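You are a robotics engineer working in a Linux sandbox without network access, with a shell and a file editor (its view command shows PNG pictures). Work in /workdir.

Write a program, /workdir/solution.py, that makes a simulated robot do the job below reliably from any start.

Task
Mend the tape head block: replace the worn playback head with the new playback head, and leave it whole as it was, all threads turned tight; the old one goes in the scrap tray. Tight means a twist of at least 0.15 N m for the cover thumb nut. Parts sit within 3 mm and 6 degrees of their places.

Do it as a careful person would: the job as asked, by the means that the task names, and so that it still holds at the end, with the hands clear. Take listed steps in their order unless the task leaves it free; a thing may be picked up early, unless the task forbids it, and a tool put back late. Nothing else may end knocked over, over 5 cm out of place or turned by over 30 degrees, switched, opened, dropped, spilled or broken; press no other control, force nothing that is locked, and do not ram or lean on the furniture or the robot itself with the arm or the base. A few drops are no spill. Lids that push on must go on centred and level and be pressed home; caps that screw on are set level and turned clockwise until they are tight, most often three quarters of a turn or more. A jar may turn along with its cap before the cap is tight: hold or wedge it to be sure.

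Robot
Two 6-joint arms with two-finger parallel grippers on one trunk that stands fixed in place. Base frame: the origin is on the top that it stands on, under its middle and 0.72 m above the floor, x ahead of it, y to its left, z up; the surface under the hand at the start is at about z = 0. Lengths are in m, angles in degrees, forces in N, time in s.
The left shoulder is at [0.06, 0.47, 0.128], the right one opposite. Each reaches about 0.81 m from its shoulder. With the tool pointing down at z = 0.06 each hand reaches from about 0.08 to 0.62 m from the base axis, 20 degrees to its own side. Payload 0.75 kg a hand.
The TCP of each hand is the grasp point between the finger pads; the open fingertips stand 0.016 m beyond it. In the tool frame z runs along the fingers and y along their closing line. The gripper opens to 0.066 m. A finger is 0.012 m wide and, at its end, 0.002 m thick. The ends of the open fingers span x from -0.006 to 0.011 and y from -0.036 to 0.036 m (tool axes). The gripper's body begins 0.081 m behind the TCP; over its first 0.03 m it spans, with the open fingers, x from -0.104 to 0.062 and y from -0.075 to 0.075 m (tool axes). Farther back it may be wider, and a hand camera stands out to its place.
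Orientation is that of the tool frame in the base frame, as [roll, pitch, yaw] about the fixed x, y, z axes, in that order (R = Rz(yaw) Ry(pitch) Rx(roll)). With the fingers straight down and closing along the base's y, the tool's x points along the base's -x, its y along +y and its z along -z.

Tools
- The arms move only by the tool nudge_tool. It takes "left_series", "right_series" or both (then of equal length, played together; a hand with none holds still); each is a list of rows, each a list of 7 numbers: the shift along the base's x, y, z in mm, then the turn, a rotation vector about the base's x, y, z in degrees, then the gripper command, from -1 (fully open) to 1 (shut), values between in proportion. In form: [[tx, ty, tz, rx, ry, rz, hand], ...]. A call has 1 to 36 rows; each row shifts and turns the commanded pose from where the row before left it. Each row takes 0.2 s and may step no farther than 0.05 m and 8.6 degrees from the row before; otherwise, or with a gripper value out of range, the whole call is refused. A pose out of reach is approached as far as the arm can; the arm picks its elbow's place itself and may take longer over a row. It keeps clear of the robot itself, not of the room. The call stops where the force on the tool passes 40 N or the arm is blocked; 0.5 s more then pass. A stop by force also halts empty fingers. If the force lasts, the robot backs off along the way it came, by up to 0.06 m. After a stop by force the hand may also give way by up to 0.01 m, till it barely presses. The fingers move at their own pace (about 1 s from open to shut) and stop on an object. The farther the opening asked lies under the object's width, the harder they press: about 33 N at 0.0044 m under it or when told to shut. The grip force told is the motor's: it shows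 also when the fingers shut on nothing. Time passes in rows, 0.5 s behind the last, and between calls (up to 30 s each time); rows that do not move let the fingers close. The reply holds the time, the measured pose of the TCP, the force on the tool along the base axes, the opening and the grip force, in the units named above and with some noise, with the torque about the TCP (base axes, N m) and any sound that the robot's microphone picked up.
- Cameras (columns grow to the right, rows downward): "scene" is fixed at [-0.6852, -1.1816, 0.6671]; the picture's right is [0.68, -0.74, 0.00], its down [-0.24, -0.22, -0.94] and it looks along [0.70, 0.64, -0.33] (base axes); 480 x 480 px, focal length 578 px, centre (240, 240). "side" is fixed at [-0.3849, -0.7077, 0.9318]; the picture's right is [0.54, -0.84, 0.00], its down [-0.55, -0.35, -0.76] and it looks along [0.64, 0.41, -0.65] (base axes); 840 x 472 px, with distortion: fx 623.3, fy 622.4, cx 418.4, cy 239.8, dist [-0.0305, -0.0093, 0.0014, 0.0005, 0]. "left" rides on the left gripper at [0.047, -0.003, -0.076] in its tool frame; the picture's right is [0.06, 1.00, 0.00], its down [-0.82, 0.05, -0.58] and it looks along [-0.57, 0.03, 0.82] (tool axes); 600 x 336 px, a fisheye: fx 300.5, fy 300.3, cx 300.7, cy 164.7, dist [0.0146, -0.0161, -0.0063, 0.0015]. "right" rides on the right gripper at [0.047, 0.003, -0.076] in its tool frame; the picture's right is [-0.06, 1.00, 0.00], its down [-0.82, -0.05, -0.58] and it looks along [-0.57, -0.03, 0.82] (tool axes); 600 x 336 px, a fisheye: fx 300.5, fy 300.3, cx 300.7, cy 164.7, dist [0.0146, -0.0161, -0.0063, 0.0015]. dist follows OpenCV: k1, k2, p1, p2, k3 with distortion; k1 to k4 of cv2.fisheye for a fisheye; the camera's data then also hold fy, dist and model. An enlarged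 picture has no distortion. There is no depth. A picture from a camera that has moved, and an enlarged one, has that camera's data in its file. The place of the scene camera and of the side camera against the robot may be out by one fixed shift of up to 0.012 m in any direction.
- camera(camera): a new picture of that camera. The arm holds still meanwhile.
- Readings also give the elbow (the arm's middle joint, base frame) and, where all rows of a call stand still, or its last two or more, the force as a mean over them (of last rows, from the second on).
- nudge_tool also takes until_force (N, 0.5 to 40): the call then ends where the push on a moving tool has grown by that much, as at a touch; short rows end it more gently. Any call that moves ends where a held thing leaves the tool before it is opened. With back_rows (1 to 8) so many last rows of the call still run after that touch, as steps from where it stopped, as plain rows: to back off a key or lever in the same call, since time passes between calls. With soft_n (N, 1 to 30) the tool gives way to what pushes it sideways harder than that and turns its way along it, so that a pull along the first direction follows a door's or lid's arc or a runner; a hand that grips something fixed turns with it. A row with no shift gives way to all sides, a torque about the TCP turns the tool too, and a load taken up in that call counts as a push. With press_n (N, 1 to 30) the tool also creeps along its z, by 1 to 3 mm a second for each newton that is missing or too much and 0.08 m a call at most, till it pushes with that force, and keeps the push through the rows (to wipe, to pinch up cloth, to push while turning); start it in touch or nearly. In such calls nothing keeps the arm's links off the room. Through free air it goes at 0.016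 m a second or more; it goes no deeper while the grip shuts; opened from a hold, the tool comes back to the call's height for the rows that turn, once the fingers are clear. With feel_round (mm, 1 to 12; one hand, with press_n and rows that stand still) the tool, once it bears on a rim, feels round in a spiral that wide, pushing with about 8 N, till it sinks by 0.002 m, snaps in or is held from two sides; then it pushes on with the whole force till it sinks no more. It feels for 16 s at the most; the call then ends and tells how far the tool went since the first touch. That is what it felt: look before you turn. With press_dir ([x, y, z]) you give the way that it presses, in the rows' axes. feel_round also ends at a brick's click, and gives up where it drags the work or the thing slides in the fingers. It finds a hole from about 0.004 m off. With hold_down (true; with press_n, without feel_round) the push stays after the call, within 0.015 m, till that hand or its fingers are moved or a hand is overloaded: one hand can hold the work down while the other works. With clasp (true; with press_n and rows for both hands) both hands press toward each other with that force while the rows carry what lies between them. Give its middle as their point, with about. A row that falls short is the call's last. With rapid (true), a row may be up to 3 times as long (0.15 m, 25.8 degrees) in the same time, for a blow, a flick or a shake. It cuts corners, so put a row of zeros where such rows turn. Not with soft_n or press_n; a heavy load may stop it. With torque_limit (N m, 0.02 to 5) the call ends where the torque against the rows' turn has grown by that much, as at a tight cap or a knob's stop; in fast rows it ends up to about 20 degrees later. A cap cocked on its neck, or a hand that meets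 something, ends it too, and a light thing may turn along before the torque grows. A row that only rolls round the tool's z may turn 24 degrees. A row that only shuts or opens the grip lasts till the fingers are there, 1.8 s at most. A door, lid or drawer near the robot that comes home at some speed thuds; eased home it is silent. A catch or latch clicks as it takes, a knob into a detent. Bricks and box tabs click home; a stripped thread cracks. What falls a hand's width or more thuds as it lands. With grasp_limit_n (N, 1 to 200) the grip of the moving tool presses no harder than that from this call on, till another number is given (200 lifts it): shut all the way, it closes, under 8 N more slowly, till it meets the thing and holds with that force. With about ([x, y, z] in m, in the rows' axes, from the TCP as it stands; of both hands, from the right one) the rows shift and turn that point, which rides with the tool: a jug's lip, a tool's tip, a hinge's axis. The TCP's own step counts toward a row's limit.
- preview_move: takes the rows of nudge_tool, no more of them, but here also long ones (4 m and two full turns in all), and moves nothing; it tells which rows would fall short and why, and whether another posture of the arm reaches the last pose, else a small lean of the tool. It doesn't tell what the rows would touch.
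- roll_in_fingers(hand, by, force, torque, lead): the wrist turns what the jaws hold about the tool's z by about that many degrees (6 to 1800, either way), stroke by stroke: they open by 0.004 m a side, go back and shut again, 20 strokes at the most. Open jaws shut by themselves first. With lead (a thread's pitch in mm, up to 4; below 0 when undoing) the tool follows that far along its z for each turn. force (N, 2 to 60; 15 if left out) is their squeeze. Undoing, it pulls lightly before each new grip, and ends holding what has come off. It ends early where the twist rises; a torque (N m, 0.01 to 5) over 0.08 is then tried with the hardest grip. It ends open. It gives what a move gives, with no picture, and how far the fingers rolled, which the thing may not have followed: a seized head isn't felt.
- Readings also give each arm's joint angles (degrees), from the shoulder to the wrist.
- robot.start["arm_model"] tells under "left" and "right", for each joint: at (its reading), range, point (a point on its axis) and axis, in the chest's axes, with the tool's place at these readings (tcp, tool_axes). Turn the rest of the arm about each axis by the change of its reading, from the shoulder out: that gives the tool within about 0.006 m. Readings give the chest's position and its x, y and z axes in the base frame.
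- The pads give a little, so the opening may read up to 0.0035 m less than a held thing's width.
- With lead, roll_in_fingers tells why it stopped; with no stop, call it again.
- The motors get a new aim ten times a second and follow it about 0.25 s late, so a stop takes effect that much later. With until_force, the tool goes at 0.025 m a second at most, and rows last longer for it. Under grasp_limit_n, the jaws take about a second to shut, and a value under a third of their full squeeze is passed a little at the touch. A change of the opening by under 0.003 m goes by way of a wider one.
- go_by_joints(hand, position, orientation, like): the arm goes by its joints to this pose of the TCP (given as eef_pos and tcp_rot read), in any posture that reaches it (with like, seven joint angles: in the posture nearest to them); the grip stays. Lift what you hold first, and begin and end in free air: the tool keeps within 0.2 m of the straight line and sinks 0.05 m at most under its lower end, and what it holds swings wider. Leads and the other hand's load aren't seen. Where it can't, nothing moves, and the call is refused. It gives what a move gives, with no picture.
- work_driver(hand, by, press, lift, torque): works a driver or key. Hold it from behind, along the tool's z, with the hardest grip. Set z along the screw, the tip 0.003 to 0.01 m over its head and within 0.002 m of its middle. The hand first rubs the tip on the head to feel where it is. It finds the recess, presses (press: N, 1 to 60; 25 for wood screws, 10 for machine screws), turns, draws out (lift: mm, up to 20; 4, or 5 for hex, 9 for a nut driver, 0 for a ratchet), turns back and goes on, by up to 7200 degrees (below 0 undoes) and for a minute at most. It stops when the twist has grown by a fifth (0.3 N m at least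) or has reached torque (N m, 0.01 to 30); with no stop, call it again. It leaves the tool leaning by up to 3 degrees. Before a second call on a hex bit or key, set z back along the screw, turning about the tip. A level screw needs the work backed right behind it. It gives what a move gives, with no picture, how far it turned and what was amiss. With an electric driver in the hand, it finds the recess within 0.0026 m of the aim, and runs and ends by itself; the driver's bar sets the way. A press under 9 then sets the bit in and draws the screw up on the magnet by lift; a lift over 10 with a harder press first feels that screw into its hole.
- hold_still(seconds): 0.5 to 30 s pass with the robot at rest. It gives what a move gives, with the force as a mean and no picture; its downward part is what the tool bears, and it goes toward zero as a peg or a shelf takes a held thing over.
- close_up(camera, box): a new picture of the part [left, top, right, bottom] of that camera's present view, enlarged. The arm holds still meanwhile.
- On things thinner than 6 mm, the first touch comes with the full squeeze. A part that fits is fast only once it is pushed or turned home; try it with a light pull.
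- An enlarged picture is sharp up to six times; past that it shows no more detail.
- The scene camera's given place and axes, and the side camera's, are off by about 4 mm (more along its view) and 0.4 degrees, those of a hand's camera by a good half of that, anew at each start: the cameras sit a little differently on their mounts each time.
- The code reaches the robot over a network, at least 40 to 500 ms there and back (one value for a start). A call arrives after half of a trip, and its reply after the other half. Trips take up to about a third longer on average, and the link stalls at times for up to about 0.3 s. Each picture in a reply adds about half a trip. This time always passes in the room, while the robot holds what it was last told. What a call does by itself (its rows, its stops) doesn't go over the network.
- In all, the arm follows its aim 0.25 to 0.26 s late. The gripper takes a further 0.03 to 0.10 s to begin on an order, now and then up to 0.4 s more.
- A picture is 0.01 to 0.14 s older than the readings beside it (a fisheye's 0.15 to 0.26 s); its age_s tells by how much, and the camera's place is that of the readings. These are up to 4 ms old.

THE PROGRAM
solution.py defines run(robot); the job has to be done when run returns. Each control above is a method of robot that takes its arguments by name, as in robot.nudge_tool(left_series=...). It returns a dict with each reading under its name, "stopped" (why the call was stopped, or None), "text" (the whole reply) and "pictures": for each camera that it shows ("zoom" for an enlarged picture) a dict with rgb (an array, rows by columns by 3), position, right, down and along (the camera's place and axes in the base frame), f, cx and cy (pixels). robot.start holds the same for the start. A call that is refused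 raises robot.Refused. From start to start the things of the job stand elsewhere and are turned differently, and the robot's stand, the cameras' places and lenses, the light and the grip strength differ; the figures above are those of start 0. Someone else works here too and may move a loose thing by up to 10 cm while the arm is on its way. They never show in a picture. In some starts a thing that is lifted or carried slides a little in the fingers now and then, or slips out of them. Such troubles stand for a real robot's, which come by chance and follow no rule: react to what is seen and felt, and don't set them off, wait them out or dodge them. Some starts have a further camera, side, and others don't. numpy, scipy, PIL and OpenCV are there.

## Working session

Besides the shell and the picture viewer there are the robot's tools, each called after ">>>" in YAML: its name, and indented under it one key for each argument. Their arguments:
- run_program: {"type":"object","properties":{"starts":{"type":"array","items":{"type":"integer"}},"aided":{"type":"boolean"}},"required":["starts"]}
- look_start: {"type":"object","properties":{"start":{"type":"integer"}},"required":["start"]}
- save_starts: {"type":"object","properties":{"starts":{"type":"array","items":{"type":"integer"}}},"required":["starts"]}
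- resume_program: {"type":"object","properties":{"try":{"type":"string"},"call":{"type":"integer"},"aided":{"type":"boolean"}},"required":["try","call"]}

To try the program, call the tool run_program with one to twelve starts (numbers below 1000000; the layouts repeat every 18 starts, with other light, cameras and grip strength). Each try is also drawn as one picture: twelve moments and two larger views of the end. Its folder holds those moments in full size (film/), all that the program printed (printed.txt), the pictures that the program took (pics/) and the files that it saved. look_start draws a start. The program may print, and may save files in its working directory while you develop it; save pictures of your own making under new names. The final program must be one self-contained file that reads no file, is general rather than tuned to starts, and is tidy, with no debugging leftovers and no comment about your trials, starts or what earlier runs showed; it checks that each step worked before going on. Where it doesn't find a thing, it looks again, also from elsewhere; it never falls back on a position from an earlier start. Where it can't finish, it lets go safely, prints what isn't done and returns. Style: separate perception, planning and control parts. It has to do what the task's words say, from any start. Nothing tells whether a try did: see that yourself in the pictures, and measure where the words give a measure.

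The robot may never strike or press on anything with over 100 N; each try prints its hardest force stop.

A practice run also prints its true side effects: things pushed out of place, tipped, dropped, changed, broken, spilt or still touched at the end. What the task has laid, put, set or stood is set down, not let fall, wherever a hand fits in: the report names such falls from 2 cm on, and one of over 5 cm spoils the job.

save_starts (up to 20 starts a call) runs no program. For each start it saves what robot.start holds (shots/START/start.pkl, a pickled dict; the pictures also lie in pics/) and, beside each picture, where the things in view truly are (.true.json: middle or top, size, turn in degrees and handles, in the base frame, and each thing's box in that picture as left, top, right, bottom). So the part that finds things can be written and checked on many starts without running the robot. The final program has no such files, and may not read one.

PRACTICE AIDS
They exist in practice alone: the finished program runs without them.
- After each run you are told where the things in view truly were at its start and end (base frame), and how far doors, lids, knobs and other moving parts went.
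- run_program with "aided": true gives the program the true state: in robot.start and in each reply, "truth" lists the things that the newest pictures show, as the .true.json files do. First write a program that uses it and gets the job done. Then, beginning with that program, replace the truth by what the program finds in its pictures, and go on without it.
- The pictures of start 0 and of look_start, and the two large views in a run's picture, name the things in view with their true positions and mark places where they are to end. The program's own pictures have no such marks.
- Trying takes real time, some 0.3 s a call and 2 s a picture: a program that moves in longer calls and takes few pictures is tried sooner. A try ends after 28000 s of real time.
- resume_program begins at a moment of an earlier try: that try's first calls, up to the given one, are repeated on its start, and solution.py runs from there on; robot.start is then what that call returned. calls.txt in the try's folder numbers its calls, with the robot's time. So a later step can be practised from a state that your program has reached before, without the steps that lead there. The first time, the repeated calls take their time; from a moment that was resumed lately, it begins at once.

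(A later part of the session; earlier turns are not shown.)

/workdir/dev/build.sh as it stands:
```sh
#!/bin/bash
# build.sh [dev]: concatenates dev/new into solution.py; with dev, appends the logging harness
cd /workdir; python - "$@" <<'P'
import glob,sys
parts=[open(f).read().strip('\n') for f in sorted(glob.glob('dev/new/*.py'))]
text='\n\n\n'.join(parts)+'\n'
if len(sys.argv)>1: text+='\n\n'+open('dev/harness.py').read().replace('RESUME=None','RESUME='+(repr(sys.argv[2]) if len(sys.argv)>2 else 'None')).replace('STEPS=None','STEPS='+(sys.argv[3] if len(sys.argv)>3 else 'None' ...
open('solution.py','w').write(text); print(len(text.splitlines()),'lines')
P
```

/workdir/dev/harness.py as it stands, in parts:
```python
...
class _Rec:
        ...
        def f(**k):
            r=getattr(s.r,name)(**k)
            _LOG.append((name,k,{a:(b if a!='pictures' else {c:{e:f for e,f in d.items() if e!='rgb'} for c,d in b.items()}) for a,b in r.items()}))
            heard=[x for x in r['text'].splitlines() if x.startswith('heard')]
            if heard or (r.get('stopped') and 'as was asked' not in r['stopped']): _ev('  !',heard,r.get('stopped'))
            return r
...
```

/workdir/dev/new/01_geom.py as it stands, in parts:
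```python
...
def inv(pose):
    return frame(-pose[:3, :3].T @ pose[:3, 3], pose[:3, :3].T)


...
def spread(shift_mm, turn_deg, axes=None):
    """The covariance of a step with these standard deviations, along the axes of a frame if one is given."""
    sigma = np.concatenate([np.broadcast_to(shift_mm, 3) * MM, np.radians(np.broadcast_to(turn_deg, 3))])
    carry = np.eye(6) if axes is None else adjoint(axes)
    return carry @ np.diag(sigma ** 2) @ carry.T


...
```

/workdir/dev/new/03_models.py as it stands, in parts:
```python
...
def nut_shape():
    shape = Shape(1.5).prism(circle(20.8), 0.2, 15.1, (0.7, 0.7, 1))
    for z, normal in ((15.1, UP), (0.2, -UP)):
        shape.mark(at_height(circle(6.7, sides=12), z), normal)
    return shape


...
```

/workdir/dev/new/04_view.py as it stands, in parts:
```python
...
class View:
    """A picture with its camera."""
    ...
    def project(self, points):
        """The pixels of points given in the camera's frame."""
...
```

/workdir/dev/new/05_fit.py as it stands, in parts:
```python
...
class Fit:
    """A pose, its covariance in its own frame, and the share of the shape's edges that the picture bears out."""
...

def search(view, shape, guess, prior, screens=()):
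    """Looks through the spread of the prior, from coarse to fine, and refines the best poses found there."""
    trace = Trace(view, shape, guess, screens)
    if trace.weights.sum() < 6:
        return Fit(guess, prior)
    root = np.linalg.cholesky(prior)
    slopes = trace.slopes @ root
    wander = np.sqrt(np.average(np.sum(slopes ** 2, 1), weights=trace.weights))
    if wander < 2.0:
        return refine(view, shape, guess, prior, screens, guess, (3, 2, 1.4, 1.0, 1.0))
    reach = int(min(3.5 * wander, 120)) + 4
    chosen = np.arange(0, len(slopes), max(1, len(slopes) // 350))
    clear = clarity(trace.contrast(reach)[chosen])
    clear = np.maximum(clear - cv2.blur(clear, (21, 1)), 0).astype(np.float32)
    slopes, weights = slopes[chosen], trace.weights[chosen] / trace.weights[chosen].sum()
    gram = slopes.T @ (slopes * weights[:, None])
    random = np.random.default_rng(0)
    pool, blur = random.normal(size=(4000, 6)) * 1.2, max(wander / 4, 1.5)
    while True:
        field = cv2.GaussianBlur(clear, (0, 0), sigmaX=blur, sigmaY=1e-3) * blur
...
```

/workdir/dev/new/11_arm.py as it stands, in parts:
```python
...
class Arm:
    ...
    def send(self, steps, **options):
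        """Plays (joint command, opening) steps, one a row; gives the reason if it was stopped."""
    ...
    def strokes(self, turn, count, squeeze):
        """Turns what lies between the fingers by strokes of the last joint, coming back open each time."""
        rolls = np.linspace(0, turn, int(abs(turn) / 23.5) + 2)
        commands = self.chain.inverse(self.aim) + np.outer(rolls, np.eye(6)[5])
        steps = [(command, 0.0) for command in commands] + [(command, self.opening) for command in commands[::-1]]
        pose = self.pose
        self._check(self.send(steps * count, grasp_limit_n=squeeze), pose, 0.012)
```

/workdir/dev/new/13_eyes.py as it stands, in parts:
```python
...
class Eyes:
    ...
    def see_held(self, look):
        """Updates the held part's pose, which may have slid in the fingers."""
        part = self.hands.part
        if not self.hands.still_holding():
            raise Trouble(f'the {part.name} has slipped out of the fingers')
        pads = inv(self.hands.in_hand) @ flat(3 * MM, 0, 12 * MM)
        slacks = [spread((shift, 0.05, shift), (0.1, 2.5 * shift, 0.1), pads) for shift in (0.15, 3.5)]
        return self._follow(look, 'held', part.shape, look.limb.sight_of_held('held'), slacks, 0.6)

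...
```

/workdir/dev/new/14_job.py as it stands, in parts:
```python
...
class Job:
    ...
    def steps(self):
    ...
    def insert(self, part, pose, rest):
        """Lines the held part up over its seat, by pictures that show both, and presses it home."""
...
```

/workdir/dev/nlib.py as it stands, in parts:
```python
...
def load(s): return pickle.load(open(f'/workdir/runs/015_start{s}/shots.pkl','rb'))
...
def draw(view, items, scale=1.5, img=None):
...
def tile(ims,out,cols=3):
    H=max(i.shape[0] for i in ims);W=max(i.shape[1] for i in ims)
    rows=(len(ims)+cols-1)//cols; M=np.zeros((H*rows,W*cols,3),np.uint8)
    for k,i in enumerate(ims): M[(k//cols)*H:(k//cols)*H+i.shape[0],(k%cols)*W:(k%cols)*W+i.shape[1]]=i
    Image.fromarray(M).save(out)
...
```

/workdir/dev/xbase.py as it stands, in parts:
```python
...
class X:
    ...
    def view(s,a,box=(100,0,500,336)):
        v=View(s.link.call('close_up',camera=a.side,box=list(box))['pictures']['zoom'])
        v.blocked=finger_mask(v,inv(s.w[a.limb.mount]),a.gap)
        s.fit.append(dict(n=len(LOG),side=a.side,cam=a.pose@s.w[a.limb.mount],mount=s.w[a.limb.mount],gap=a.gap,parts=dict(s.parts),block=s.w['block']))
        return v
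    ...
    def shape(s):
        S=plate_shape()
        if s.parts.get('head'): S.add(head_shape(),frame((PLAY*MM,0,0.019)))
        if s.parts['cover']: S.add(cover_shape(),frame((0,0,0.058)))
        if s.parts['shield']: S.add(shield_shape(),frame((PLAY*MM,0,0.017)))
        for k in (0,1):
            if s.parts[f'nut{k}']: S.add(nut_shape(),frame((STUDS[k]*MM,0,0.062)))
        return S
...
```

View /tmp/a.png

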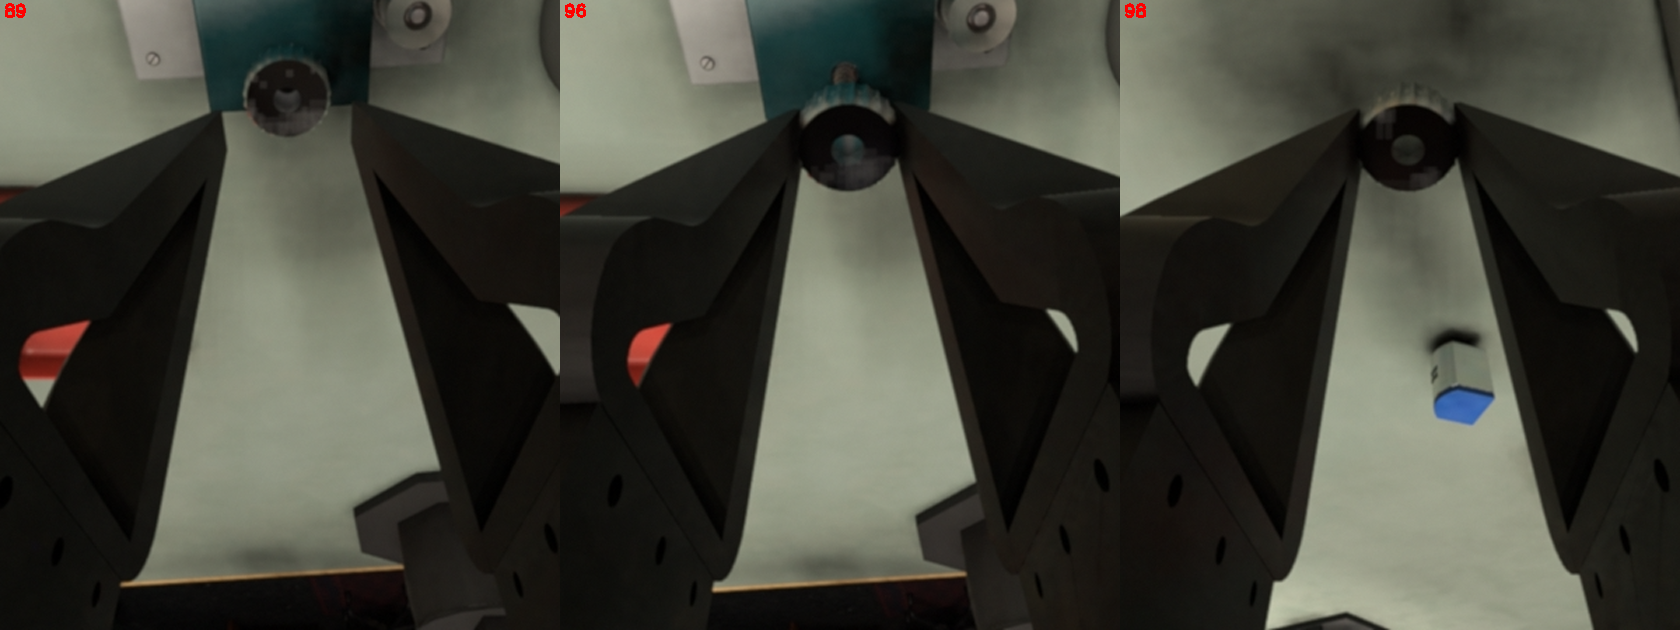

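```bash
cd /workdir && cat > dev/rl.py <<'P'
import sys; sys.path.insert(0,'/workdir/dev')
from nlib import *
def run_data(run):
    L=pickle.load(open(run+'/log.pkl','rb')); F=pickle.load(open(run+'/fits.pkl','rb'))
    ns=[int(l.split()[0]) for l in open(run+'/calls.txt') if l.split()[-1] in ('close_up','camera')]
    files=sorted((f for f in glob.glob(run+'/pics/*.png') if '/000_' not in f),key=lambda f:int(f.split('/')[-1].split('_')[0]))
    last=int(open(run+'/calls.txt').readlines()[-1].split()[0])
    return dict(zip(range(last-len(L)+1,last+1),L)),F,dict(zip(ns[::-1],files[::-1]))
def view_of(f):
    p=json.load(open(f[:-4]+'.json')); p['rgb']=np.array(Image.open(f).convert('RGB')); return View(p)
P
python - <<'P'
import sys; sys.path.insert(0,'/workdir/dev')
from rl import *
ims=[]
for run,n in (('runs/019_start0',96),('runs/019_start0',98),('runs/019_start3',89),('runs/019_start3',91)):
    L,F,file=run_data(run); v=view_of(file[n]); fs=[x for x in F if x[1]==n]
    g=[x for x in F if x[2]==360 and x[1] in (96,89)][0][3]
    im=draw(v,[(nut_shape(),g,(255,0,0)),(nut_shape(),fs[-1][4],(0,255,0))],4.5)
    c=(v.project(g[:3,3])*4.5).astype(int); ims.append(im[c[1]-80:c[1]+380,c[0]-210:c[0]+210])
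tile(ims,'/tmp/a.png',4)
P
```

```text
(no output)
```

View /tmp/a.png

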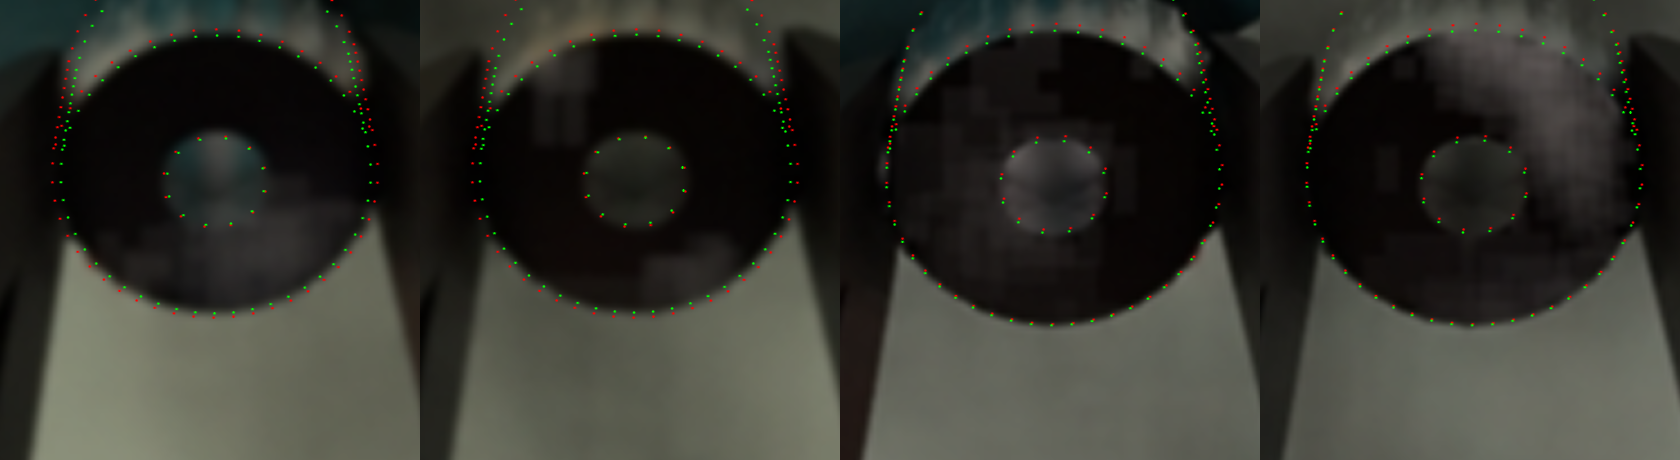

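```bash
cd /workdir && python - <<'P'
def sub(f,a,b):
    s=open(f).read(); assert s.count(a)==1,(f,a,s.count(a)); open(f,'w').write(s.replace(a,b))
sub('dev/new/05_fit.py','''def search(view, shape, guess, prior, screens=()):
    """Looks through the spread of the prior, from coarse to fine, and refines the best poses found there."""
''','''def search(view, shape, guess, prior, screens=()):
    """Fits a shape near a guess. Blur changes a thing's apparent size, so the distance that this gives is doubted."""
    eye = inv(guess)[:3, 3]
    along_sight = np.append(eye, [0, 0, 0]) * 1.5 * np.linalg.norm(eye) / view.focal[0] / np.ptp(shape.edges[:, :2])
    doubt = np.outer(along_sight, along_sight)
    fit = comb(view, shape, guess, prior + doubt, screens)
    return Fit(fit.pose, fit.covariance + 2 * doubt, fit.support, fit.length)


def comb(view, shape, guess, prior, screens):
    """Looks through the spread of the prior, from coarse to fine, and refines the best poses found there."""
''')
sub('dev/new/11_arm.py','''self.send(steps * count, grasp_limit_n=squeeze)''','''self.send(steps * count + steps[-1:] * 3, grasp_limit_n=squeeze)''')
sub('dev/new/13_eyes.py','''        slacks = [spread((shift, 0.05, shift), (0.1, 2.5 * shift, 0.1), pads) for shift in (0.15, 3.5)]
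''','''        slacks = [spread((sideways, 0.05, down), (0.1, 2.5 * down, 0.1), pads)
                  for sideways, down in ((0.15, 0.15), (0.7, 3.5), (3.5, 3.5))]
''')
P
cat > dev/sub.py <<'P'
def sub(f,a,b):
    f='/workdir/dev/new/'+f if '/' not in f else f
    s=open(f).read(); assert s.count(a)==1,(f,a,s.count(a)); open(f,'w').write(s.replace(a,b))
P
dev/build.sh dev
```

```text
2118 lines
```

>>> run_program:
  starts: [0,3,17,13]
  aided: true

```text
start 0: the program ran to its end; ended at 1009 s after 446 calls; force stops 0; side effects: none; picture: runs/020_start0/film.png
truly, at the start (base frame, m): head block plate middle [0.138, -0.105, 0.037], turned -97.0 degrees; tape guide middle [0.107, -0.021, 0.032], turned -97.0 degrees; tape guide middle [0.088, -0.18, 0.032], turned -97.0 degrees; hum shield middle [0.133, -0.153, 0.037], turned -97.0 degrees; head cover middle [0.138, -0.105, 0.067], turned -97.0 degrees; erase head middle [0.144, -0.057, 0.035], turned -97.0 degrees; record head middle [0.138, -0.105, 0.035], turned -97.0 degrees; playback head middle [0.318, -0.068, 0.016], turned 35.0 degrees; cover thumb nut middle [0.149, -0.018, 0.069], turned -97.0 degrees; cover thumb nut middle [0.128, -0.192, 0.069], turned -97.0 degrees; scrap top [0.287, 0.104, 0.004], turned -101.0 degrees; spare head board middle [0.243, -0.31, 0.009], turned -89.0 degrees; head block leaflet middle [0.62, -0.521, 0.133], turned -89.0 degrees
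truly, at the end (base frame, m): head block plate middle [0.138, -0.105, 0.037], turned -97.0 degrees; tape guide middle [0.107, -0.021, 0.032], turned -97.0 degrees; tape guide middle [0.088, -0.18, 0.032], turned -97.0 degrees; hum shield middle [0.132, -0.153, 0.037], turned -97.0 degrees; head cover middle [0.139, -0.105, 0.067], turned -97.0 degrees; erase head middle [0.144, -0.057, 0.035], turned -97.0 degrees; record head middle [0.138, -0.105, 0.035], turned -97.0 degrees; playback head middle [0.133, -0.153, 0.036], turned -96.0 degrees; cover thumb nut middle [0.149, -0.018, 0.069], turned -34.0 degrees; cover thumb nut middle [0.128, -0.192, 0.069], turned -43.0 degrees; worn playback head middle [0.266, 0.079, 0.015], turned 109.0 degrees; scrap top [0.287, 0.104, 0.004], turned -101.0 degrees; spare head board middle [0.243, -0.31, 0.009], turned -89.0 degrees; head block leaflet middle [0.62, -0.521, 0.133], turned -89.0 degrees
truly, parts that move: brown carton left bottom flap turns from 90 (shut) to 0 (open) degrees: 0 at the start, 0 to 0 on the way, 0 at the end; brown carton front bottom flap turns from 90 (shut) to 0 (open) degrees: 0 at the start, 0 to 0 on the way, 0 at the end; brown carton back bottom flap turns from 90 (shut) to 0 (open) degrees: 0 at the start, 0 to 0 on the way, 0 at the end; brown carton right bottom flap turns from 90 (shut) to 0 (open) degrees: -0 at the start, -0 to -0 on the way, -0 at the end
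#202 Could not put the worn head in the scrap tray yet: the worn head met something above the table.
#214 Could not put the worn head in the scrap tray yet: the right arm fell short by 0.016 m and 0 degrees.
#326 Could not tighten the first nut yet: the right arm fell short by 0.013 m and 1 degrees.
#380 The first nut is tight: 0.29 N m.
#445 The second nut is tight: 0.35 N m.
#445 The head block is mended.

start 3: the program ran to its end; ended at 758 s after 356 calls; force stops 0; side effects: none; picture: runs/020_start3/film.png
truly, at the start (base frame, m): head block plate middle [0.281, -0.115, 0.037], turned -98.0 degrees; tape guide middle [0.252, -0.03, 0.032], turned -98.0 degrees; tape guide middle [0.229, -0.189, 0.032], turned -98.0 degrees; hum shield middle [0.274, -0.163, 0.037], turned -98.0 degrees; head cover middle [0.281, -0.115, 0.067], turned -98.0 degrees; erase head middle [0.288, -0.068, 0.035], turned -98.0 degrees; record head middle [0.281, -0.115, 0.035], turned -98.0 degrees; playback head middle [0.318, -0.365, 0.011], turned 42.0 degrees; cover thumb nut middle [0.294, -0.028, 0.069], turned -98.0 degrees; cover thumb nut middle [0.268, -0.203, 0.069], turned -98.0 degrees; worn playback head middle [0.274, -0.163, 0.035], turned -98.0 degrees; scrap top [0.256, 0.117, 0.004], turned -80.0 degrees; scrap tray middle [0.256, 0.117, 0.011], turned -80.0 degrees; spare head board middle [0.328, -0.297, 0.009], turned -99.0 degrees; head block leaflet middle [0.562, -0.413, 0.133], turned -93.0 degrees
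truly, at the end (base frame, m): head block plate middle [0.281, -0.115, 0.037], turned -98.0 degrees; tape guide middle [0.252, -0.03, 0.032], turned -98.0 degrees; tape guide middle [0.229, -0.189, 0.032], turned -98.0 degrees; hum shield middle [0.248, -0.296, 0.015], turned -84.0 degrees; head cover middle [0.129, -0.153, 0.009], turned -90.0 degrees; erase head middle [0.288, -0.068, 0.035], turned -98.0 degrees; record head middle [0.281, -0.115, 0.035], turned -98.0 degrees; playback head middle [0.274, -0.163, 0.035], turned -99.0 degrees; cover thumb nut middle [0.413, -0.115, 0.008], turned -4.0 degrees; cover thumb nut middle [0.198, -0.3, 0.008], turned 44.0 degrees; worn playback head middle [0.256, 0.119, 0.02], turned 40.0 degrees; scrap top [0.256, 0.117, 0.004], turned -80.0 degrees
#316 Could not fit the hum shield yet: stopped in row 10 (right hand): the held thing left the tool; the commanded pose is now the measured one.
#331 Could not fit the hum shield yet: the right arm fell short by 0.034 m and 1 degrees.
#335 Could not fit the hum shield yet: the right arm fell short by 0.032 m and 1 degrees.
#339 Could not fit the hum shield yet: the right arm fell short by 0.033 m and 1 degrees.
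#343 Could not fit the hum shield yet: the right arm fell short by 0.032 m and 1 degrees.
#347 Could not fit the hum shield yet: the right arm fell short by 0.032 m and 1 degrees.
#347 Not done: fit the hum shield; fit the cover; tighten the first nut; tighten the second nut.
#348 Could not clear the hands yet: the right arm fell short by 0.034 m and 1 degrees.
#352 Could not clear the hands yet: the right arm fell short by 0.095 m and 1 degrees.
#353 Could not clear the hands yet: the right arm does not reach [ 0.2 -0.5  0.4].
#354 Could not clear the hands yet: the right arm does not reach [ 0.2 -0.5  0.4].
#355 Could not clear the hands yet: the right arm does not reach [ 0.2 -0.5  0.4].
#356 Could not clear the hands yet: the right arm does not reach [ 0.2 -0.5  0.4].

start 17: the program ran to its end; ended at 1070 s after 488 calls; force stops 0; side effects: none; picture: runs/020_start17/film.png
truly, at the start (base frame, m): head block plate middle [0.304, 0.001, 0.037], turned -26.0 degrees; tape guide middle [0.214, -0.001, 0.032], turned -26.0 degrees; tape guide middle [0.357, -0.072, 0.032], turned -26.0 degrees; hum shield middle [0.347, -0.021, 0.037], turned -26.0 degrees; head cover middle [0.304, 0.001, 0.067], turned -26.0 degrees; erase head middle [0.261, 0.022, 0.035], turned -26.0 degrees; record head middle [0.304, 0.001, 0.035], turned -26.0 degrees; playback head middle [0.344, 0.34, 0.016], turned -23.0 degrees; cover thumb nut middle [0.225, 0.04, 0.069], turned -26.0 degrees; cover thumb nut middle [0.382, -0.039, 0.069], turned -26.0 degrees; spare head board middle [0.437, 0.279, 0.009], turned 45.0 degrees; scrap tray middle [0.132, 0.147, 0.011], turned 124.0 degrees
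truly, at the end (base frame, m): head block plate middle [0.304, 0.001, 0.037], turned -27.0 degrees; tape guide middle [0.214, 0.0, 0.032], turned -27.0 degrees; tape guide middle [0.357, -0.071, 0.032], turned -27.0 degrees; hum shield middle [0.346, -0.02, 0.037], turned -27.0 degrees; head cover middle [0.303, 0.002, 0.067], turned -27.0 degrees; erase head middle [0.261, 0.023, 0.035], turned -27.0 degrees; record head middle [0.304, 0.001, 0.035], turned -27.0 degrees; playback head middle [0.346, -0.021, 0.036], turned -26.0 degrees; cover thumb nut middle [0.225, 0.04, 0.069], turned -56.0 degrees; cover thumb nut middle [0.382, -0.038, 0.069], turned -142.0 degrees; worn playback head middle [0.132, 0.149, 0.02], turned 4.0 degrees; scrap top [0.132, 0.147, 0.004], turned 124.0 degrees; head block leaflet middle [0.441, 0.607, 0.133], turned 36.0 degrees; spare head board middle [0.437, 0.279, 0.009], turned 45.0 degrees
truly, parts that move: brown carton back wall turns from 90 (shut) to 0 (open) degrees: 178 at the start, 178 to 178 on the way, 178 at the end; brown carton back bottom flap turns from 90 (shut) to 0 (open) degrees: 0 at the start, 0 to 0 on the way, 0 at the end
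#94 Could not take off the first nut yet: something lies where the first nut was to go.
#98 Could not take off the first nut yet: something lies where the first nut was to go.
#102 Could not take off the first nut yet: something lies where the first nut was to go.
#269 Could not fit the new head yet: the left arm fell short by 0.014 m and 2 degrees.
#300 Could not fit the hum shield yet: the hum shield sticks 0.005 m above its seat.
#322 Could not fit the hum shield yet: the right arm fell short by 0.014 m and 1 degrees.
#358 Could not fit the cover yet: the left arm fell short by 0.018 m and 2 degrees.
#384 Could not tighten the first nut yet: the left arm fell short by 0.013 m and 1 degrees.
#426 The first nut is tight: 0.35 N m.
#446 Could not tighten the second nut yet: the right arm fell short by 0.016 m and 0 degrees.
#487 The second nut is tight: 0.31 N m.
#487 The head block is mended.

start 13: the program ran to its end; ended at 1109 s after 430 calls; force stops 0; side effects: none; picture: runs/020_start13/film.png
truly, at the start (base frame, m): head block plate middle [0.175, -0.149, 0.037], turned -127.0 degrees; tape guide middle [0.191, -0.06, 0.032], turned -127.0 degrees; tape guide middle [0.094, -0.188, 0.032], turned -127.0 degrees; hum shield middle [0.146, -0.187, 0.037], turned -127.0 degrees; head cover middle [0.175, -0.149, 0.067], turned -127.0 degrees; erase head middle [0.204, -0.11, 0.035], turned -127.0 degrees; record head middle [0.175, -0.149, 0.035], turned -127.0 degrees; playback head middle [0.181, -0.392, 0.016], turned -47.0 degrees; cover thumb nut middle [0.229, -0.078, 0.069], turned -127.0 degrees; cover thumb nut middle [0.122, -0.219, 0.069], turned -127.0 degrees; worn playback head middle [0.146, -0.187, 0.035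], turned -127.0 degrees; scrap top [0.245, 0.057, 0.004], turned -85.0 degrees; tall diffuser block middle [0.366, 0.486, -0.123], turned -86.0 degrees; spare head board middle [0.304, -0.377, 0.009], turned -76.0 degrees; short diffuser block middle [0.29, 0.486, -0.148], turned -92.0 degrees; head block leaflet middle [0.528, -0.464, 0.133], turned -82.0 degrees
truly, at the end (base frame, m): head block plate middle [0.175, -0.149, 0.037], turned -127.0 degrees; tape guide middle [0.191, -0.06, 0.032], turned -127.0 degrees; tape guide middle [0.095, -0.188, 0.032], turned -127.0 degrees; hum shield middle [0.146, -0.187, 0.037], turned -128.0 degrees; head cover middle [0.176, -0.15, 0.067], turned -127.0 degrees; erase head middle [0.204, -0.111, 0.035], turned -127.0 degrees; record head middle [0.175, -0.149, 0.035], turned -127.0 degrees; playback head middle [0.146, -0.187, 0.035], turned -127.0 degrees; cover thumb nut middle [0.229, -0.079, 0.069], turned -52.0 degrees; cover thumb nut middle [0.122, -0.219, 0.069], turned -156.0 degrees; worn playback head middle [0.245, 0.057, 0.02], turned -145.0 degrees; scrap top [0.245, 0.057, 0.004], turned -85.0 degrees; spare head board middle [0.304, -0.377, 0.009], turned -76.0 degrees; head block leaflet middle [0.528, -0.464, 0.133], turned -82.0 degrees
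#197 Could not put the worn head in the scrap tray yet: the worn head met something above the table.
#363 The first nut is tight: 0.30 N m.
#429 The second nut is tight: 0.31 N m.
#429 The head block is mended.
```

```bash
cd /workdir
cat > dev/ev.sh <<'E'
#!/bin/bash
# ev.sh run from to [width]
awk -v a=$2 -v b=$3 '{n=substr($1,2)+0; if (n>=a && n<=b) print}' /workdir/runs/$1/events.txt | sed 's/  */ /g;s/\[ /[/g;s/-0\. /0 /g;s/-0\.\]/0]/g' | cut -c1-${4:-200}
E
chmod +x dev/ev.sh; dev/ev.sh 020_start0 183 235; echo; dev/ev.sh 020_start0 318 335
```

```text
#183 t482 touch 5 True short [-0.4 0.4 4.4] F [0.4, 0.5, 2.7]
#183 t482 lowered -2.6
#185 t485 STEP put the worn head in the scrap tray cpu73
#185 t485 plan worn head right halt [156. 64. 0.] yaw0 up1.00 grip z [0. 0. -1.] q [80. 45. 58. 0. 77. -10.] cpu0.8
#187 t489 swing r 9 top 114 miss [0.3 -0.3 0. ]
#188 t489 see head block r True 0.72/593[0.4 -0.5 0.3][-0.1 0.1 0 ] [140.1 -102.5 0. ] yaw-96 up1.00
#190 t492 see head block r True 0.70/472[-0.3 0.1 0.5][-0.1 0.1 0 ] [140.3 -102.3 0. ] yaw-96 up1.00
#190 t492 settle 0 [-0.2 0.1 1.7] [0.1 0. 0.1]
#191 t495 settle 0 [0. -0.4 -0.7] [-0.1 0 0.3]
#192 t496 closed worn head 0.0209 32.9
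#193 t496 ! ['heard: pop'] None
#194 t497 see held r True 0.69/50[0.2 0 -1. ][-0.2 -0.2 0.1] [3.4 -0.1 34.5] yaw-90 up-1.00
#194 t497 plan worn head right halt [156. 64. 0.] yaw0 up1.00 grip z [0 0. -1.] q [80. 44. 58. 0. 77. -10.] cpu0.8
#195 t503 swing r 16 top 122 miss [-0.9 -0.7 0.1]
#196 t503 see held r True 0.60/49[0.1 0.3 -0.9][0. -0.1 0.1] 0.79/47[0 2.7 5.3][13.8 -0.1 0.1] [-1.8 -0.1 32.9] yaw-90 up-0.97
#198 t506 settle 1 [0.1 0.5 -2. ] [-0.2 -0.2 0. ]
#200 t508 touch 5 True short [0 0.8 13.6] F [-1.4, -9.2, -1.8]
#202 t511 touch 7 True short [-0.6 0.4 25. ] F [0.9, 5.2, 0.4]
#202 t511 lowered 18.0
#202 t511 ** Could not put the worn head in the scrap tray yet: the worn head met something above the table.
#204 t513 touch 25 False short [0.1 -0.4 13.2] F [3.2, 14.3, 0.4]
#204 t513 plan worn head right final [284.6 88.9 4. ] yaw110 up1.00 grip z [0 -0.2 -1. ] q [72. 51. 46. -11. 75. -126.] cpu0.1
#206 t518 swing r 15 top 81 miss [-0.4 -0.2 -3.2]
#207 t518 see held r True 0.77/46[0 -1.4 4.5][0.2 0 0. ] [-0.5 -0.1 31.3] yaw-90 up-0.97
#207 t518 see scrap tray r True 0.50/273[0.5 4. 0 ][0 0.1 0.1] 0.51/272[0.2 4. -0.2][0. 0. 0.1] [288.8 108.9 0 ] yaw80 up1.00
#208 t521 settle 0 [-0.3 1.2 -1.2] [-0.2 0.1 0 ]
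#210 t524 touch 5 True short [-0.5 -0.6 10.1] F [-2.2, -8.0, -0.4]
#212 t526 touch 7 False short [-0.7 -0.1 12.3] F [-0.2, 1.7, 1.8]
#212 t526 lowered 5.3
#214 t529 ** Could not put the worn head in the scrap tray yet: the right arm fell short by 0.016 m and 0 degrees.
#217 t533 touch 25 False short [-0.7 0.9 22.7] F [-1.9, -6.9, -4.4]
#217 t533 STEP fit the new head cpu78
#217 t533 plan new head right final [138.2 -149.9 19. ] yaw-96 up1.00 grip z [0. 0. -1.] q [76. 4. 120. 0. 56. 82.] cpu0.1
#219 t538 swing r 11 top 144 miss [-0.7 -0.3 0.1]
#220 t538 see new head r True 0.60/58[-0.2 -1.4 -1.7][0 0.1 0.2] [322.1 -62.7 -0.1] yaw35 up1.00
#222 t540 see new head r True 0.66/73[0 0.5 -1.4][0. 0 0.2] [322. -62.7 -0.1] yaw35 up1.00
#224 t543 settle 2 [0.4 -0.4 -1.3] [0.4 0.2 0 ]
#226 t546 settle 1 [-0.4 -0.4 0.8] [0.3 0 0.1]
#227 t547 closed new head 0.0211 33.5
#229 t548 see held r True 0.68/51[0.1 0.6 -2.1][-0.5 -0.1 0.2] [2.8 0 35.8] yaw-90 up-1.00
#229 t548 plan new head right final [137.8 -149.6 19. ] yaw-96 up1.00 grip z [0 0. -1.] q [76. 4. 120. 0 56. 82.] cpu0.0
#230 t554 swing r 20 top 101 miss [0.1 -0.1 -0.5]
#231 t554 see held r True 0.76/50[0.2 0.7 -2. ][0. -0.1 0.2] [2.8 -0.1 35.9] yaw-90 up-1.00
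#231 t554 see head block r True 0.69/403[-0.3 -0.2 0.8][-0.1 0.1 0 ] [142.6 -101.8 0. ] yaw-96 up1.00
#233 t558 see held r True 0.74/50[0.1 0.7 -1.8][0 0 0.1] [2.8 -0.1 36. ] yaw-90 up-1.00
#233 t558 see head block r True 0.71/341[0.1 -0.4 0.4][-0.1 0. 0. ] [142.4 -101.7 0. ] yaw-96 up1.00
#233 t558 settle 0 [-0.3 -0.1 -1.4] [-0.1 -0.2 0.2]
#235 t561 touch 6 True short [-0.2 -0.1 11.9] F [-0.3, 4.9, -6.2]

#322 t691 settle 7 [-0.2 0. 0.3] [0 -0.2 0.1]
#324 t693 touch 6 True short [-0.4 -0.3 8.4] F [0.0, -0.4, -6.9]
#324 t693 lowered 1.4
#326 t696 ** Could not tighten the first nut yet: the right arm fell short by 0.013 m and 1 degrees.
#329 t701 touch 25 False short [-0.1 -0.4 14. ] F [0.4, -2.0, -4.8]
#331 t706 swing r 17 top 330 miss [-2.1 -0.8 2.6]
#332 t711 swing l 19 top 331 miss [0.6 -1.2 0.9]
#333 t711 see head block l True 0.77/489[1.1 -0.1 1.1][0.1 0 -0.1] [141.3 -102.3 0.1] yaw-96 up1.00
#335 t715 see head block l True 0.71/446[-0.9 -0.5 0.9][0. 0.1 -0.1] [141.2 -102.1 0.1] yaw-96 up1.00
```

```bash
cd /workdir && dev/ev.sh 020_start3 225 356
```

```text
#225 t528 closed worn head 0.0207 32.9
#227 t530 see held l True 0.62/51[0.1 -0.1 0 ][-0.5 0 0. ] [2.7 0. 34.9] yaw90 up-1.00
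#227 t530 plan worn head left final [249.6 117.1 4. ] yaw39 up1.00 grip z [0 0. -1.] q [-62. 18. 104. 0 59. -11.] cpu0.1
#228 t532 swing l 6 top 74 miss [0.3 -0.6 -1. ]
#229 t532 see held l True 0.82/51[0. 0. 0.1][0.1 0 0 ] [2.7 0. 34.8] yaw90 up-1.00
#229 t532 see scrap tray l True 0.52/235[-0.4 -0.6 -0.2][0 0.1 0.2] [249.7 117.1 0. ] yaw99 up1.00
#230 t534 settle 0 [-0.4 -0.3 -0.4] [0.1 -0.1 0.1]
#232 t536 touch 5 True short [-0.1 1.1 6.4] F [0.7, -2.6, 3.0]
#232 t536 lowered -0.6
#236 t542 swing l 2 top 81 miss [0.8 -2.1 0.5]
#238 t548 swing l 17 top 76 miss [0. 0 0.7]
#240 t556 swing l 30 top 76 miss [-0.7 -1. 0.9]
#241 t556 colour 1.0
#241 t556 colour 1.0
#241 t556 colour 1.0
#241 t556 fits 0.69/63 0.69/63 0.65/76 0.66/70 0.32/75 0.38/77 0.49/67 0.35/69 0.29/78 0.54/63 0.35/64 0.26/80 0.40/78
#241 t556 see worn head l True 0.64/75[0.7 0.8 2.9][0.1 0. -0.1] [249. 118.8 3.5] yaw40 up1.00
#241 t556 see worn head l True 0.67/73[-1.6 -0.4 2.1][0 0.1 0 ] [249.1 118.7 3.6] yaw40 up1.00
#241 t556 examine worn head [249.5 118.9 0. ] True [249.6 118.4 0.7] yaw40 up1.00 cpu5
#241 t556 STEP fit the new head cpu66
#241 t556 plan new head right halt [300. -476. 0.] yaw-30 up1.00 grip z [-0.6 0. -0.8] q [-12. 19. 115. 12. 84. 13.] cpu0.7
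#242 t564 swing l 18 top 330 miss [0.2 0.1 3.5]
#243 t568 swing r 16 top 331 miss [-1.1 -0.1 -0.4]
#244 t568 see new head r True 0.82/65[-0.7 0.6 0.5][0 0. -0.1] [311.1 -350.1 10.6] yaw-124 up-0.01
#246 t570 see new head r True 0.81/77[-0.1 -0.1 -0.2][0.2 0. 0 ] [311.1 -350.1 10.6] yaw-122 up-0.01
#247 t571 settle 1 [-0.7 0.2 0.1] [-0.1 -0.2 0 ]
#249 t574 settle 1 [0 0 -0.3] [-0.1 -0.2 0.1]
#250 t575 closed new head 0.0207 33.3
#252 t577 see held r True 0.73/54[0 -0.1 0.2][-0.1 -0.1 -0.1] [-11.5 0 29.4] yaw-180 up-0.76
#252 t577 plan new head right halt [300. -476. 0.] yaw-30 up1.00 grip z [-0.6 0 -0.8] q [-12. 19. 115. 12. 84. 13.] cpu0.6
#253 t583 swing r 20 top 65 miss [-0.8 0.9 -0.8]
#254 t583 see held r True 0.72/54[-0.1 0.1 0.2][-0.1 0.1 -0.1] [-11.5 0. 29.5] yaw-180 up-0.76
#255 t585 settle 0 [-0.6 0.1 -1.1] [-0.1 -0.2 -0.2]
#257 t587 touch 5 True short [-0.9 0. 6.5] F [-3.6, -0.2, 1.5]
#257 t587 lowered -0.5
#261 t595 swing r 13 top 129 miss [1.2 -0.2 0.7]
#263 t601 swing r 19 top 76 miss [1. 0.2 -1.1]
#265 t605 swing r 9 top 74 miss [0.9 0.7 0.7]
#266 t605 colour 0.97
#266 t605 colour 0.94
#266 t605 colour 0.96
#266 t605 fits 0.77/74 0.77/74 0.64/80 0.71/78 0.49/80 0.42/75 0.52/77 0.41/81 0.44/85 0.47/76 0.36/81 0.38/81 0.38/75
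#266 t605 see new head r True 0.62/79[0.1 -0.2 -0.5][0 0. -0.4] [297. -475.1 -0.6] yaw-31 up1.00
#266 t605 see new head r True 0.70/78[0.4 -0.2 -0.3][0 0 0.2] [297.1 -475. -0.5] yaw-31 up1.00
#266 t605 examine new head [297.9 -475.6 0. ] True [297.2 -475. -0.1] yaw-31 up1.00 cpu5
#266 t605 plan new head right final [265.5 -162.8 19.1] yaw-99 up1.00 grip z [0. 0. -1.] q [56. 11. 111. 0. 58. 64.] cpu0.1
#267 t612 swing r 19 top 95 miss [1.5 -0.2 1.2]
#268 t612 see new head r True 0.74/60[-0.2 -0.4 -0.5][0 0. 0] [297. -475.1 -0.2] yaw-31 up1.00
#270 t614 see new head r True 0.67/78[-0.5 -0.1 0.5][0. 0 0.2] [296.8 -474.7 -0.1] yaw-31 up1.00
#272 t617 settle 2 [-0.2 -0.2 -0.5] [-0.1 0.1 -0.1]
#273 t619 settle 0 [-0.3 0 -0.4] [0.2 -0.1 0 ]
#274 t620 closed new head 0.0208 33.5
#276 t622 see held r True 0.85/49[0.1 0.6 -0.1][0. -0.1 0.1] [2.2 0 34.4] yaw-90 up-1.00
#276 t622 plan new head right final [265.6 -162.8 19.1] yaw-99 up1.00 grip z [0 0 -1.] q [56. 11. 111. 0. 58. 64.] cpu0.0
#277 t626 swing r 15 top 122 miss [0 0.5 0.1]
#278 t626 see held r True 0.90/50[0. 0 -0.1][-0.1 0 0. ] [2.3 0 34.4] yaw-90 up-1.00
#278 t626 see head block r True 0.76/362[-0.3 -0.5 0.7][-0.1 0.1 0. ] [272.7 -115.3 0.1] yaw-99 up1.00
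#280 t628 see held r True 0.90/50[0.1 0.1 -0.2][0 0 0.] [2.3 -0.1 34.4] yaw-90 up-1.00
#280 t628 see head block r True 0.76/302[0.1 0. 0.5][0 0. 0.] [272.8 -115.3 0.1] yaw-99 up1.00
#287 t636 settle 7 [-0.1 -0.3 0.3] [0.2 0.1 0 ]
#289 t638 touch 6 True short [0. -0.6 13.6] F [1.7, 1.7, -3.4]
#291 t640 touch 16 False short [0. 0.3 11.4] F [-0.1, -1.6, 10.7]
#291 t640 lowered 4.4
#292 t640 ! ['heard: snap'] stopped in row 3 (right hand): it sank and bears again, or is held from two sides; the commanded pose is now the measured one
#292 t645 feel time: 645.2
#294 t647 touch 6 True short [-0.1 0 6.7] F [1.1, 2.6, -0.3]
#296 t649 touch 16 True short [-0.1 -0.1 6.6] F [-1.3, -2.0, -2.0]
#296 t649 lowered -0.4
#300 t655 swing r 3 top 105 miss [-0.6 -0.8 0. ]
#301 t655 see head block r True 0.71/577[0. -0.4 0.4][-0.1 0.1 0.1] [272.7 -115.3 0.1] yaw-99 up1.00
#302 t660 swing r 17 top 104 miss [0.9 0.2 0.7]
#303 t660 fits 0.63/63[0.1 0.1 0.2][0.5 -0.1 -0.1]
#303 t660 see head block r True 0.73/684[0.3 0.2 -0.1][-0.1 0. 0. ] [272.8 -115.5 0.1] yaw-99 up1.00
#303 t660 seating new head 0.76/70[-0.2 0. -0.6][-0.2 -0.1 -0.1] [0.1 0.1 0.1 0.2 -0.1 -0.1]
#303 t660 STEP fit the hum shield cpu76
#303 t660 plan hum shield right final [265.7 -163. 17.1] yaw-99 up1.00 grip z [0. 0. -1.] q [56. 10. 110. 0. 60. 64.] cpu0.1
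#304 t663 swing r 10 top 113 miss [1.7 0.5 2.3]
#305 t663 see hum shield r True 0.65/92[0.1 -0.2 -3.3][-0.1 0. 0.5] [227.9 -405.1 0 ] yaw-60 up1.00
#307 t665 see hum shield r True 0.64/118[-0.1 1.2 -2.8][-0.2 0. 0.1] [228.1 -404.9 0 ] yaw-60 up1.00
#310 t669 settle 3 [0.5 0. 0.5] [0. 0.1 0.1]
#312 t672 settle 1 [1.1 0.1 0.5] [0 0.2 0.1]
#313 t673 closed hum shield 0.03 32.8
#315 t675 see held r True 0.70/116[0.2 0.9 -1.7][0.1 0 -0.2] [4. -0.1 44.6] yaw-90 up-1.00
#315 t675 plan hum shield right final [265.7 -162.9 17.1] yaw-99 up1.00 grip z [0 0. -1.] q [56. 10. 110. 0 60. 64.] cpu0.0
#316 t675 ! [] stopped in row 10 (right hand): the held thing left the tool; the commanded pose is now the measured one
#316 t678 ** Could not fit the hum shield yet: stopped in row 10 (right hand): the held thing left the tool; the commanded pose is now the measured one.
#319 t682 touch 25 False short [-0.1 -1.6 10.9] F [-0.5, 0.7, -4.6]
#321 t685 swing r 4 top 173 miss [0.3 0.4 2. ]
#323 t696 swing r 5 top 156 miss [0.8 0.1 0.5]
#325 t702 swing r 17 top 84 miss [-0.1 0.3 -0.7]
#327 t710 swing r 30 top 82 miss [-0.8 -0.7 -0.7]
#328 t710 colour 1.0
#328 t710 colour 0.97
#328 t710 colour 1.0
#328 t710 fits 0.62/108 0.73/69 0.57/155 0.87/75 0.62/108 0.60/119 0.87/75 0.73/69 0.63/124 0.87/75 0.73/69 0.69/124 0.64/115
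#328 t710 see hum shield r True 0.68/70[-1.5 0.2 -0.7][-0.4 0.6 0.1] [259.2 -293.9 15.3] yaw102 up-0.00
#328 t710 see hum shield r True 0.59/155[-0.7 0.6 0.2][0.1 -0.3 0.1] [259.3 -293.6 15.5] yaw126 up-0.00
#328 t710 examine hum shield [239.2 -295.9 0. ] True [259.3 -293.6 15.6] yaw128 up-0.00 cpu5
#328 t710 plan hum shield right halt [228. -404. 0.] yaw0 up1.00 grip z [-0.6 0. -0.8] q [12. 10. 127. 8. 82. 8.] cpu0.7
#329 t717 swing r 13 top 76 miss [-1.4 0.6 0. ]
#330 t717 see hum shield r True 0.63/65[-0.2 2.4 -1.5][-0.4 0.1 -0.3] [258.5 -293.5 15.5] yaw123 up-0.00
#331 t719 ** Could not fit the hum shield yet: the right arm fell short by 0.034 m and 1 degrees.
#334 t723 touch 25 False short [-25.9 -4.7 19.4] F [0.6, 0.2, -4.9]
#334 t723 plan hum shield right halt [228. -404. 0.] yaw0 up1.00 grip z [-0.6 0. -0.8] q [12. 10. 127. 8. 82. 8.] cpu0.8
#335 t726 ** Could not fit the hum shield yet: the right arm fell short by 0.032 m and 1 degrees.
#338 t730 touch 25 False short [-25.9 -4.7 19.3] F [0.4, 1.7, -5.6]
#338 t730 plan hum shield right halt [228. -404. 0.] yaw0 up1.00 grip z [-0.6 0. -0.8] q [12. 10. 127. 8. 82. 8.] cpu0.7
#339 t732 ** Could not fit the hum shield yet: the right arm fell short by 0.033 m and 1 degrees.
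#342 t737 touch 25 False short [-26.4 -4.8 19.3] F [1.0, 0.3, -5.9]
#342 t737 plan hum shield right halt [228. -404. 0.] yaw0 up1.00 grip z [-0.6 0. -0.8] q [12. 10. 127. 8. 82. 8.] cpu0.7
#343 t739 ** Could not fit the hum shield yet: the right arm fell short by 0.032 m and 1 degrees.
#346 t744 touch 25 False short [-25.7 -4.8 18.5] F [1.1, 1.3, -5.1]
#346 t744 plan hum shield right halt [228. -404. 0.] yaw0 up1.00 grip z [-0.6 0. -0.8] q [12. 10. 127. 8. 82. 8.] cpu0.7
#347 t746 ** Could not fit the hum shield yet: the right arm fell short by 0.032 m and 1 degrees.
#347 t746 ** Not done: fit the hum shield; fit the cover; tighten the first nut; tighten the second nut.
#347 t746 STEP free the hands cpu95
#347 t746 STEP clear the hands cpu95
#348 t751 ** Could not clear the hands yet: the right arm fell short by 0.034 m and 1 degrees.
#351 t754 touch 25 False short [-24.1 -4.8 17.9] F [-3.2, -1.5, -6.6]
#352 t755 ** Could not clear the hands yet: the right arm fell short by 0.095 m and 1 degrees.
#353 t756 ** Could not clear the hands yet: the right arm does not reach [0.2 -0.5 0.4].
#354 t757 ** Could not clear the hands yet: the right arm does not reach [0.2 -0.5 0.4].
#355 t758 ** Could not clear the hands yet: the right arm does not reach [0.2 -0.5 0.4].
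#356 t758 ** Could not clear the hands yet: the right arm does not reach [0.2 -0.5 0.4].
```

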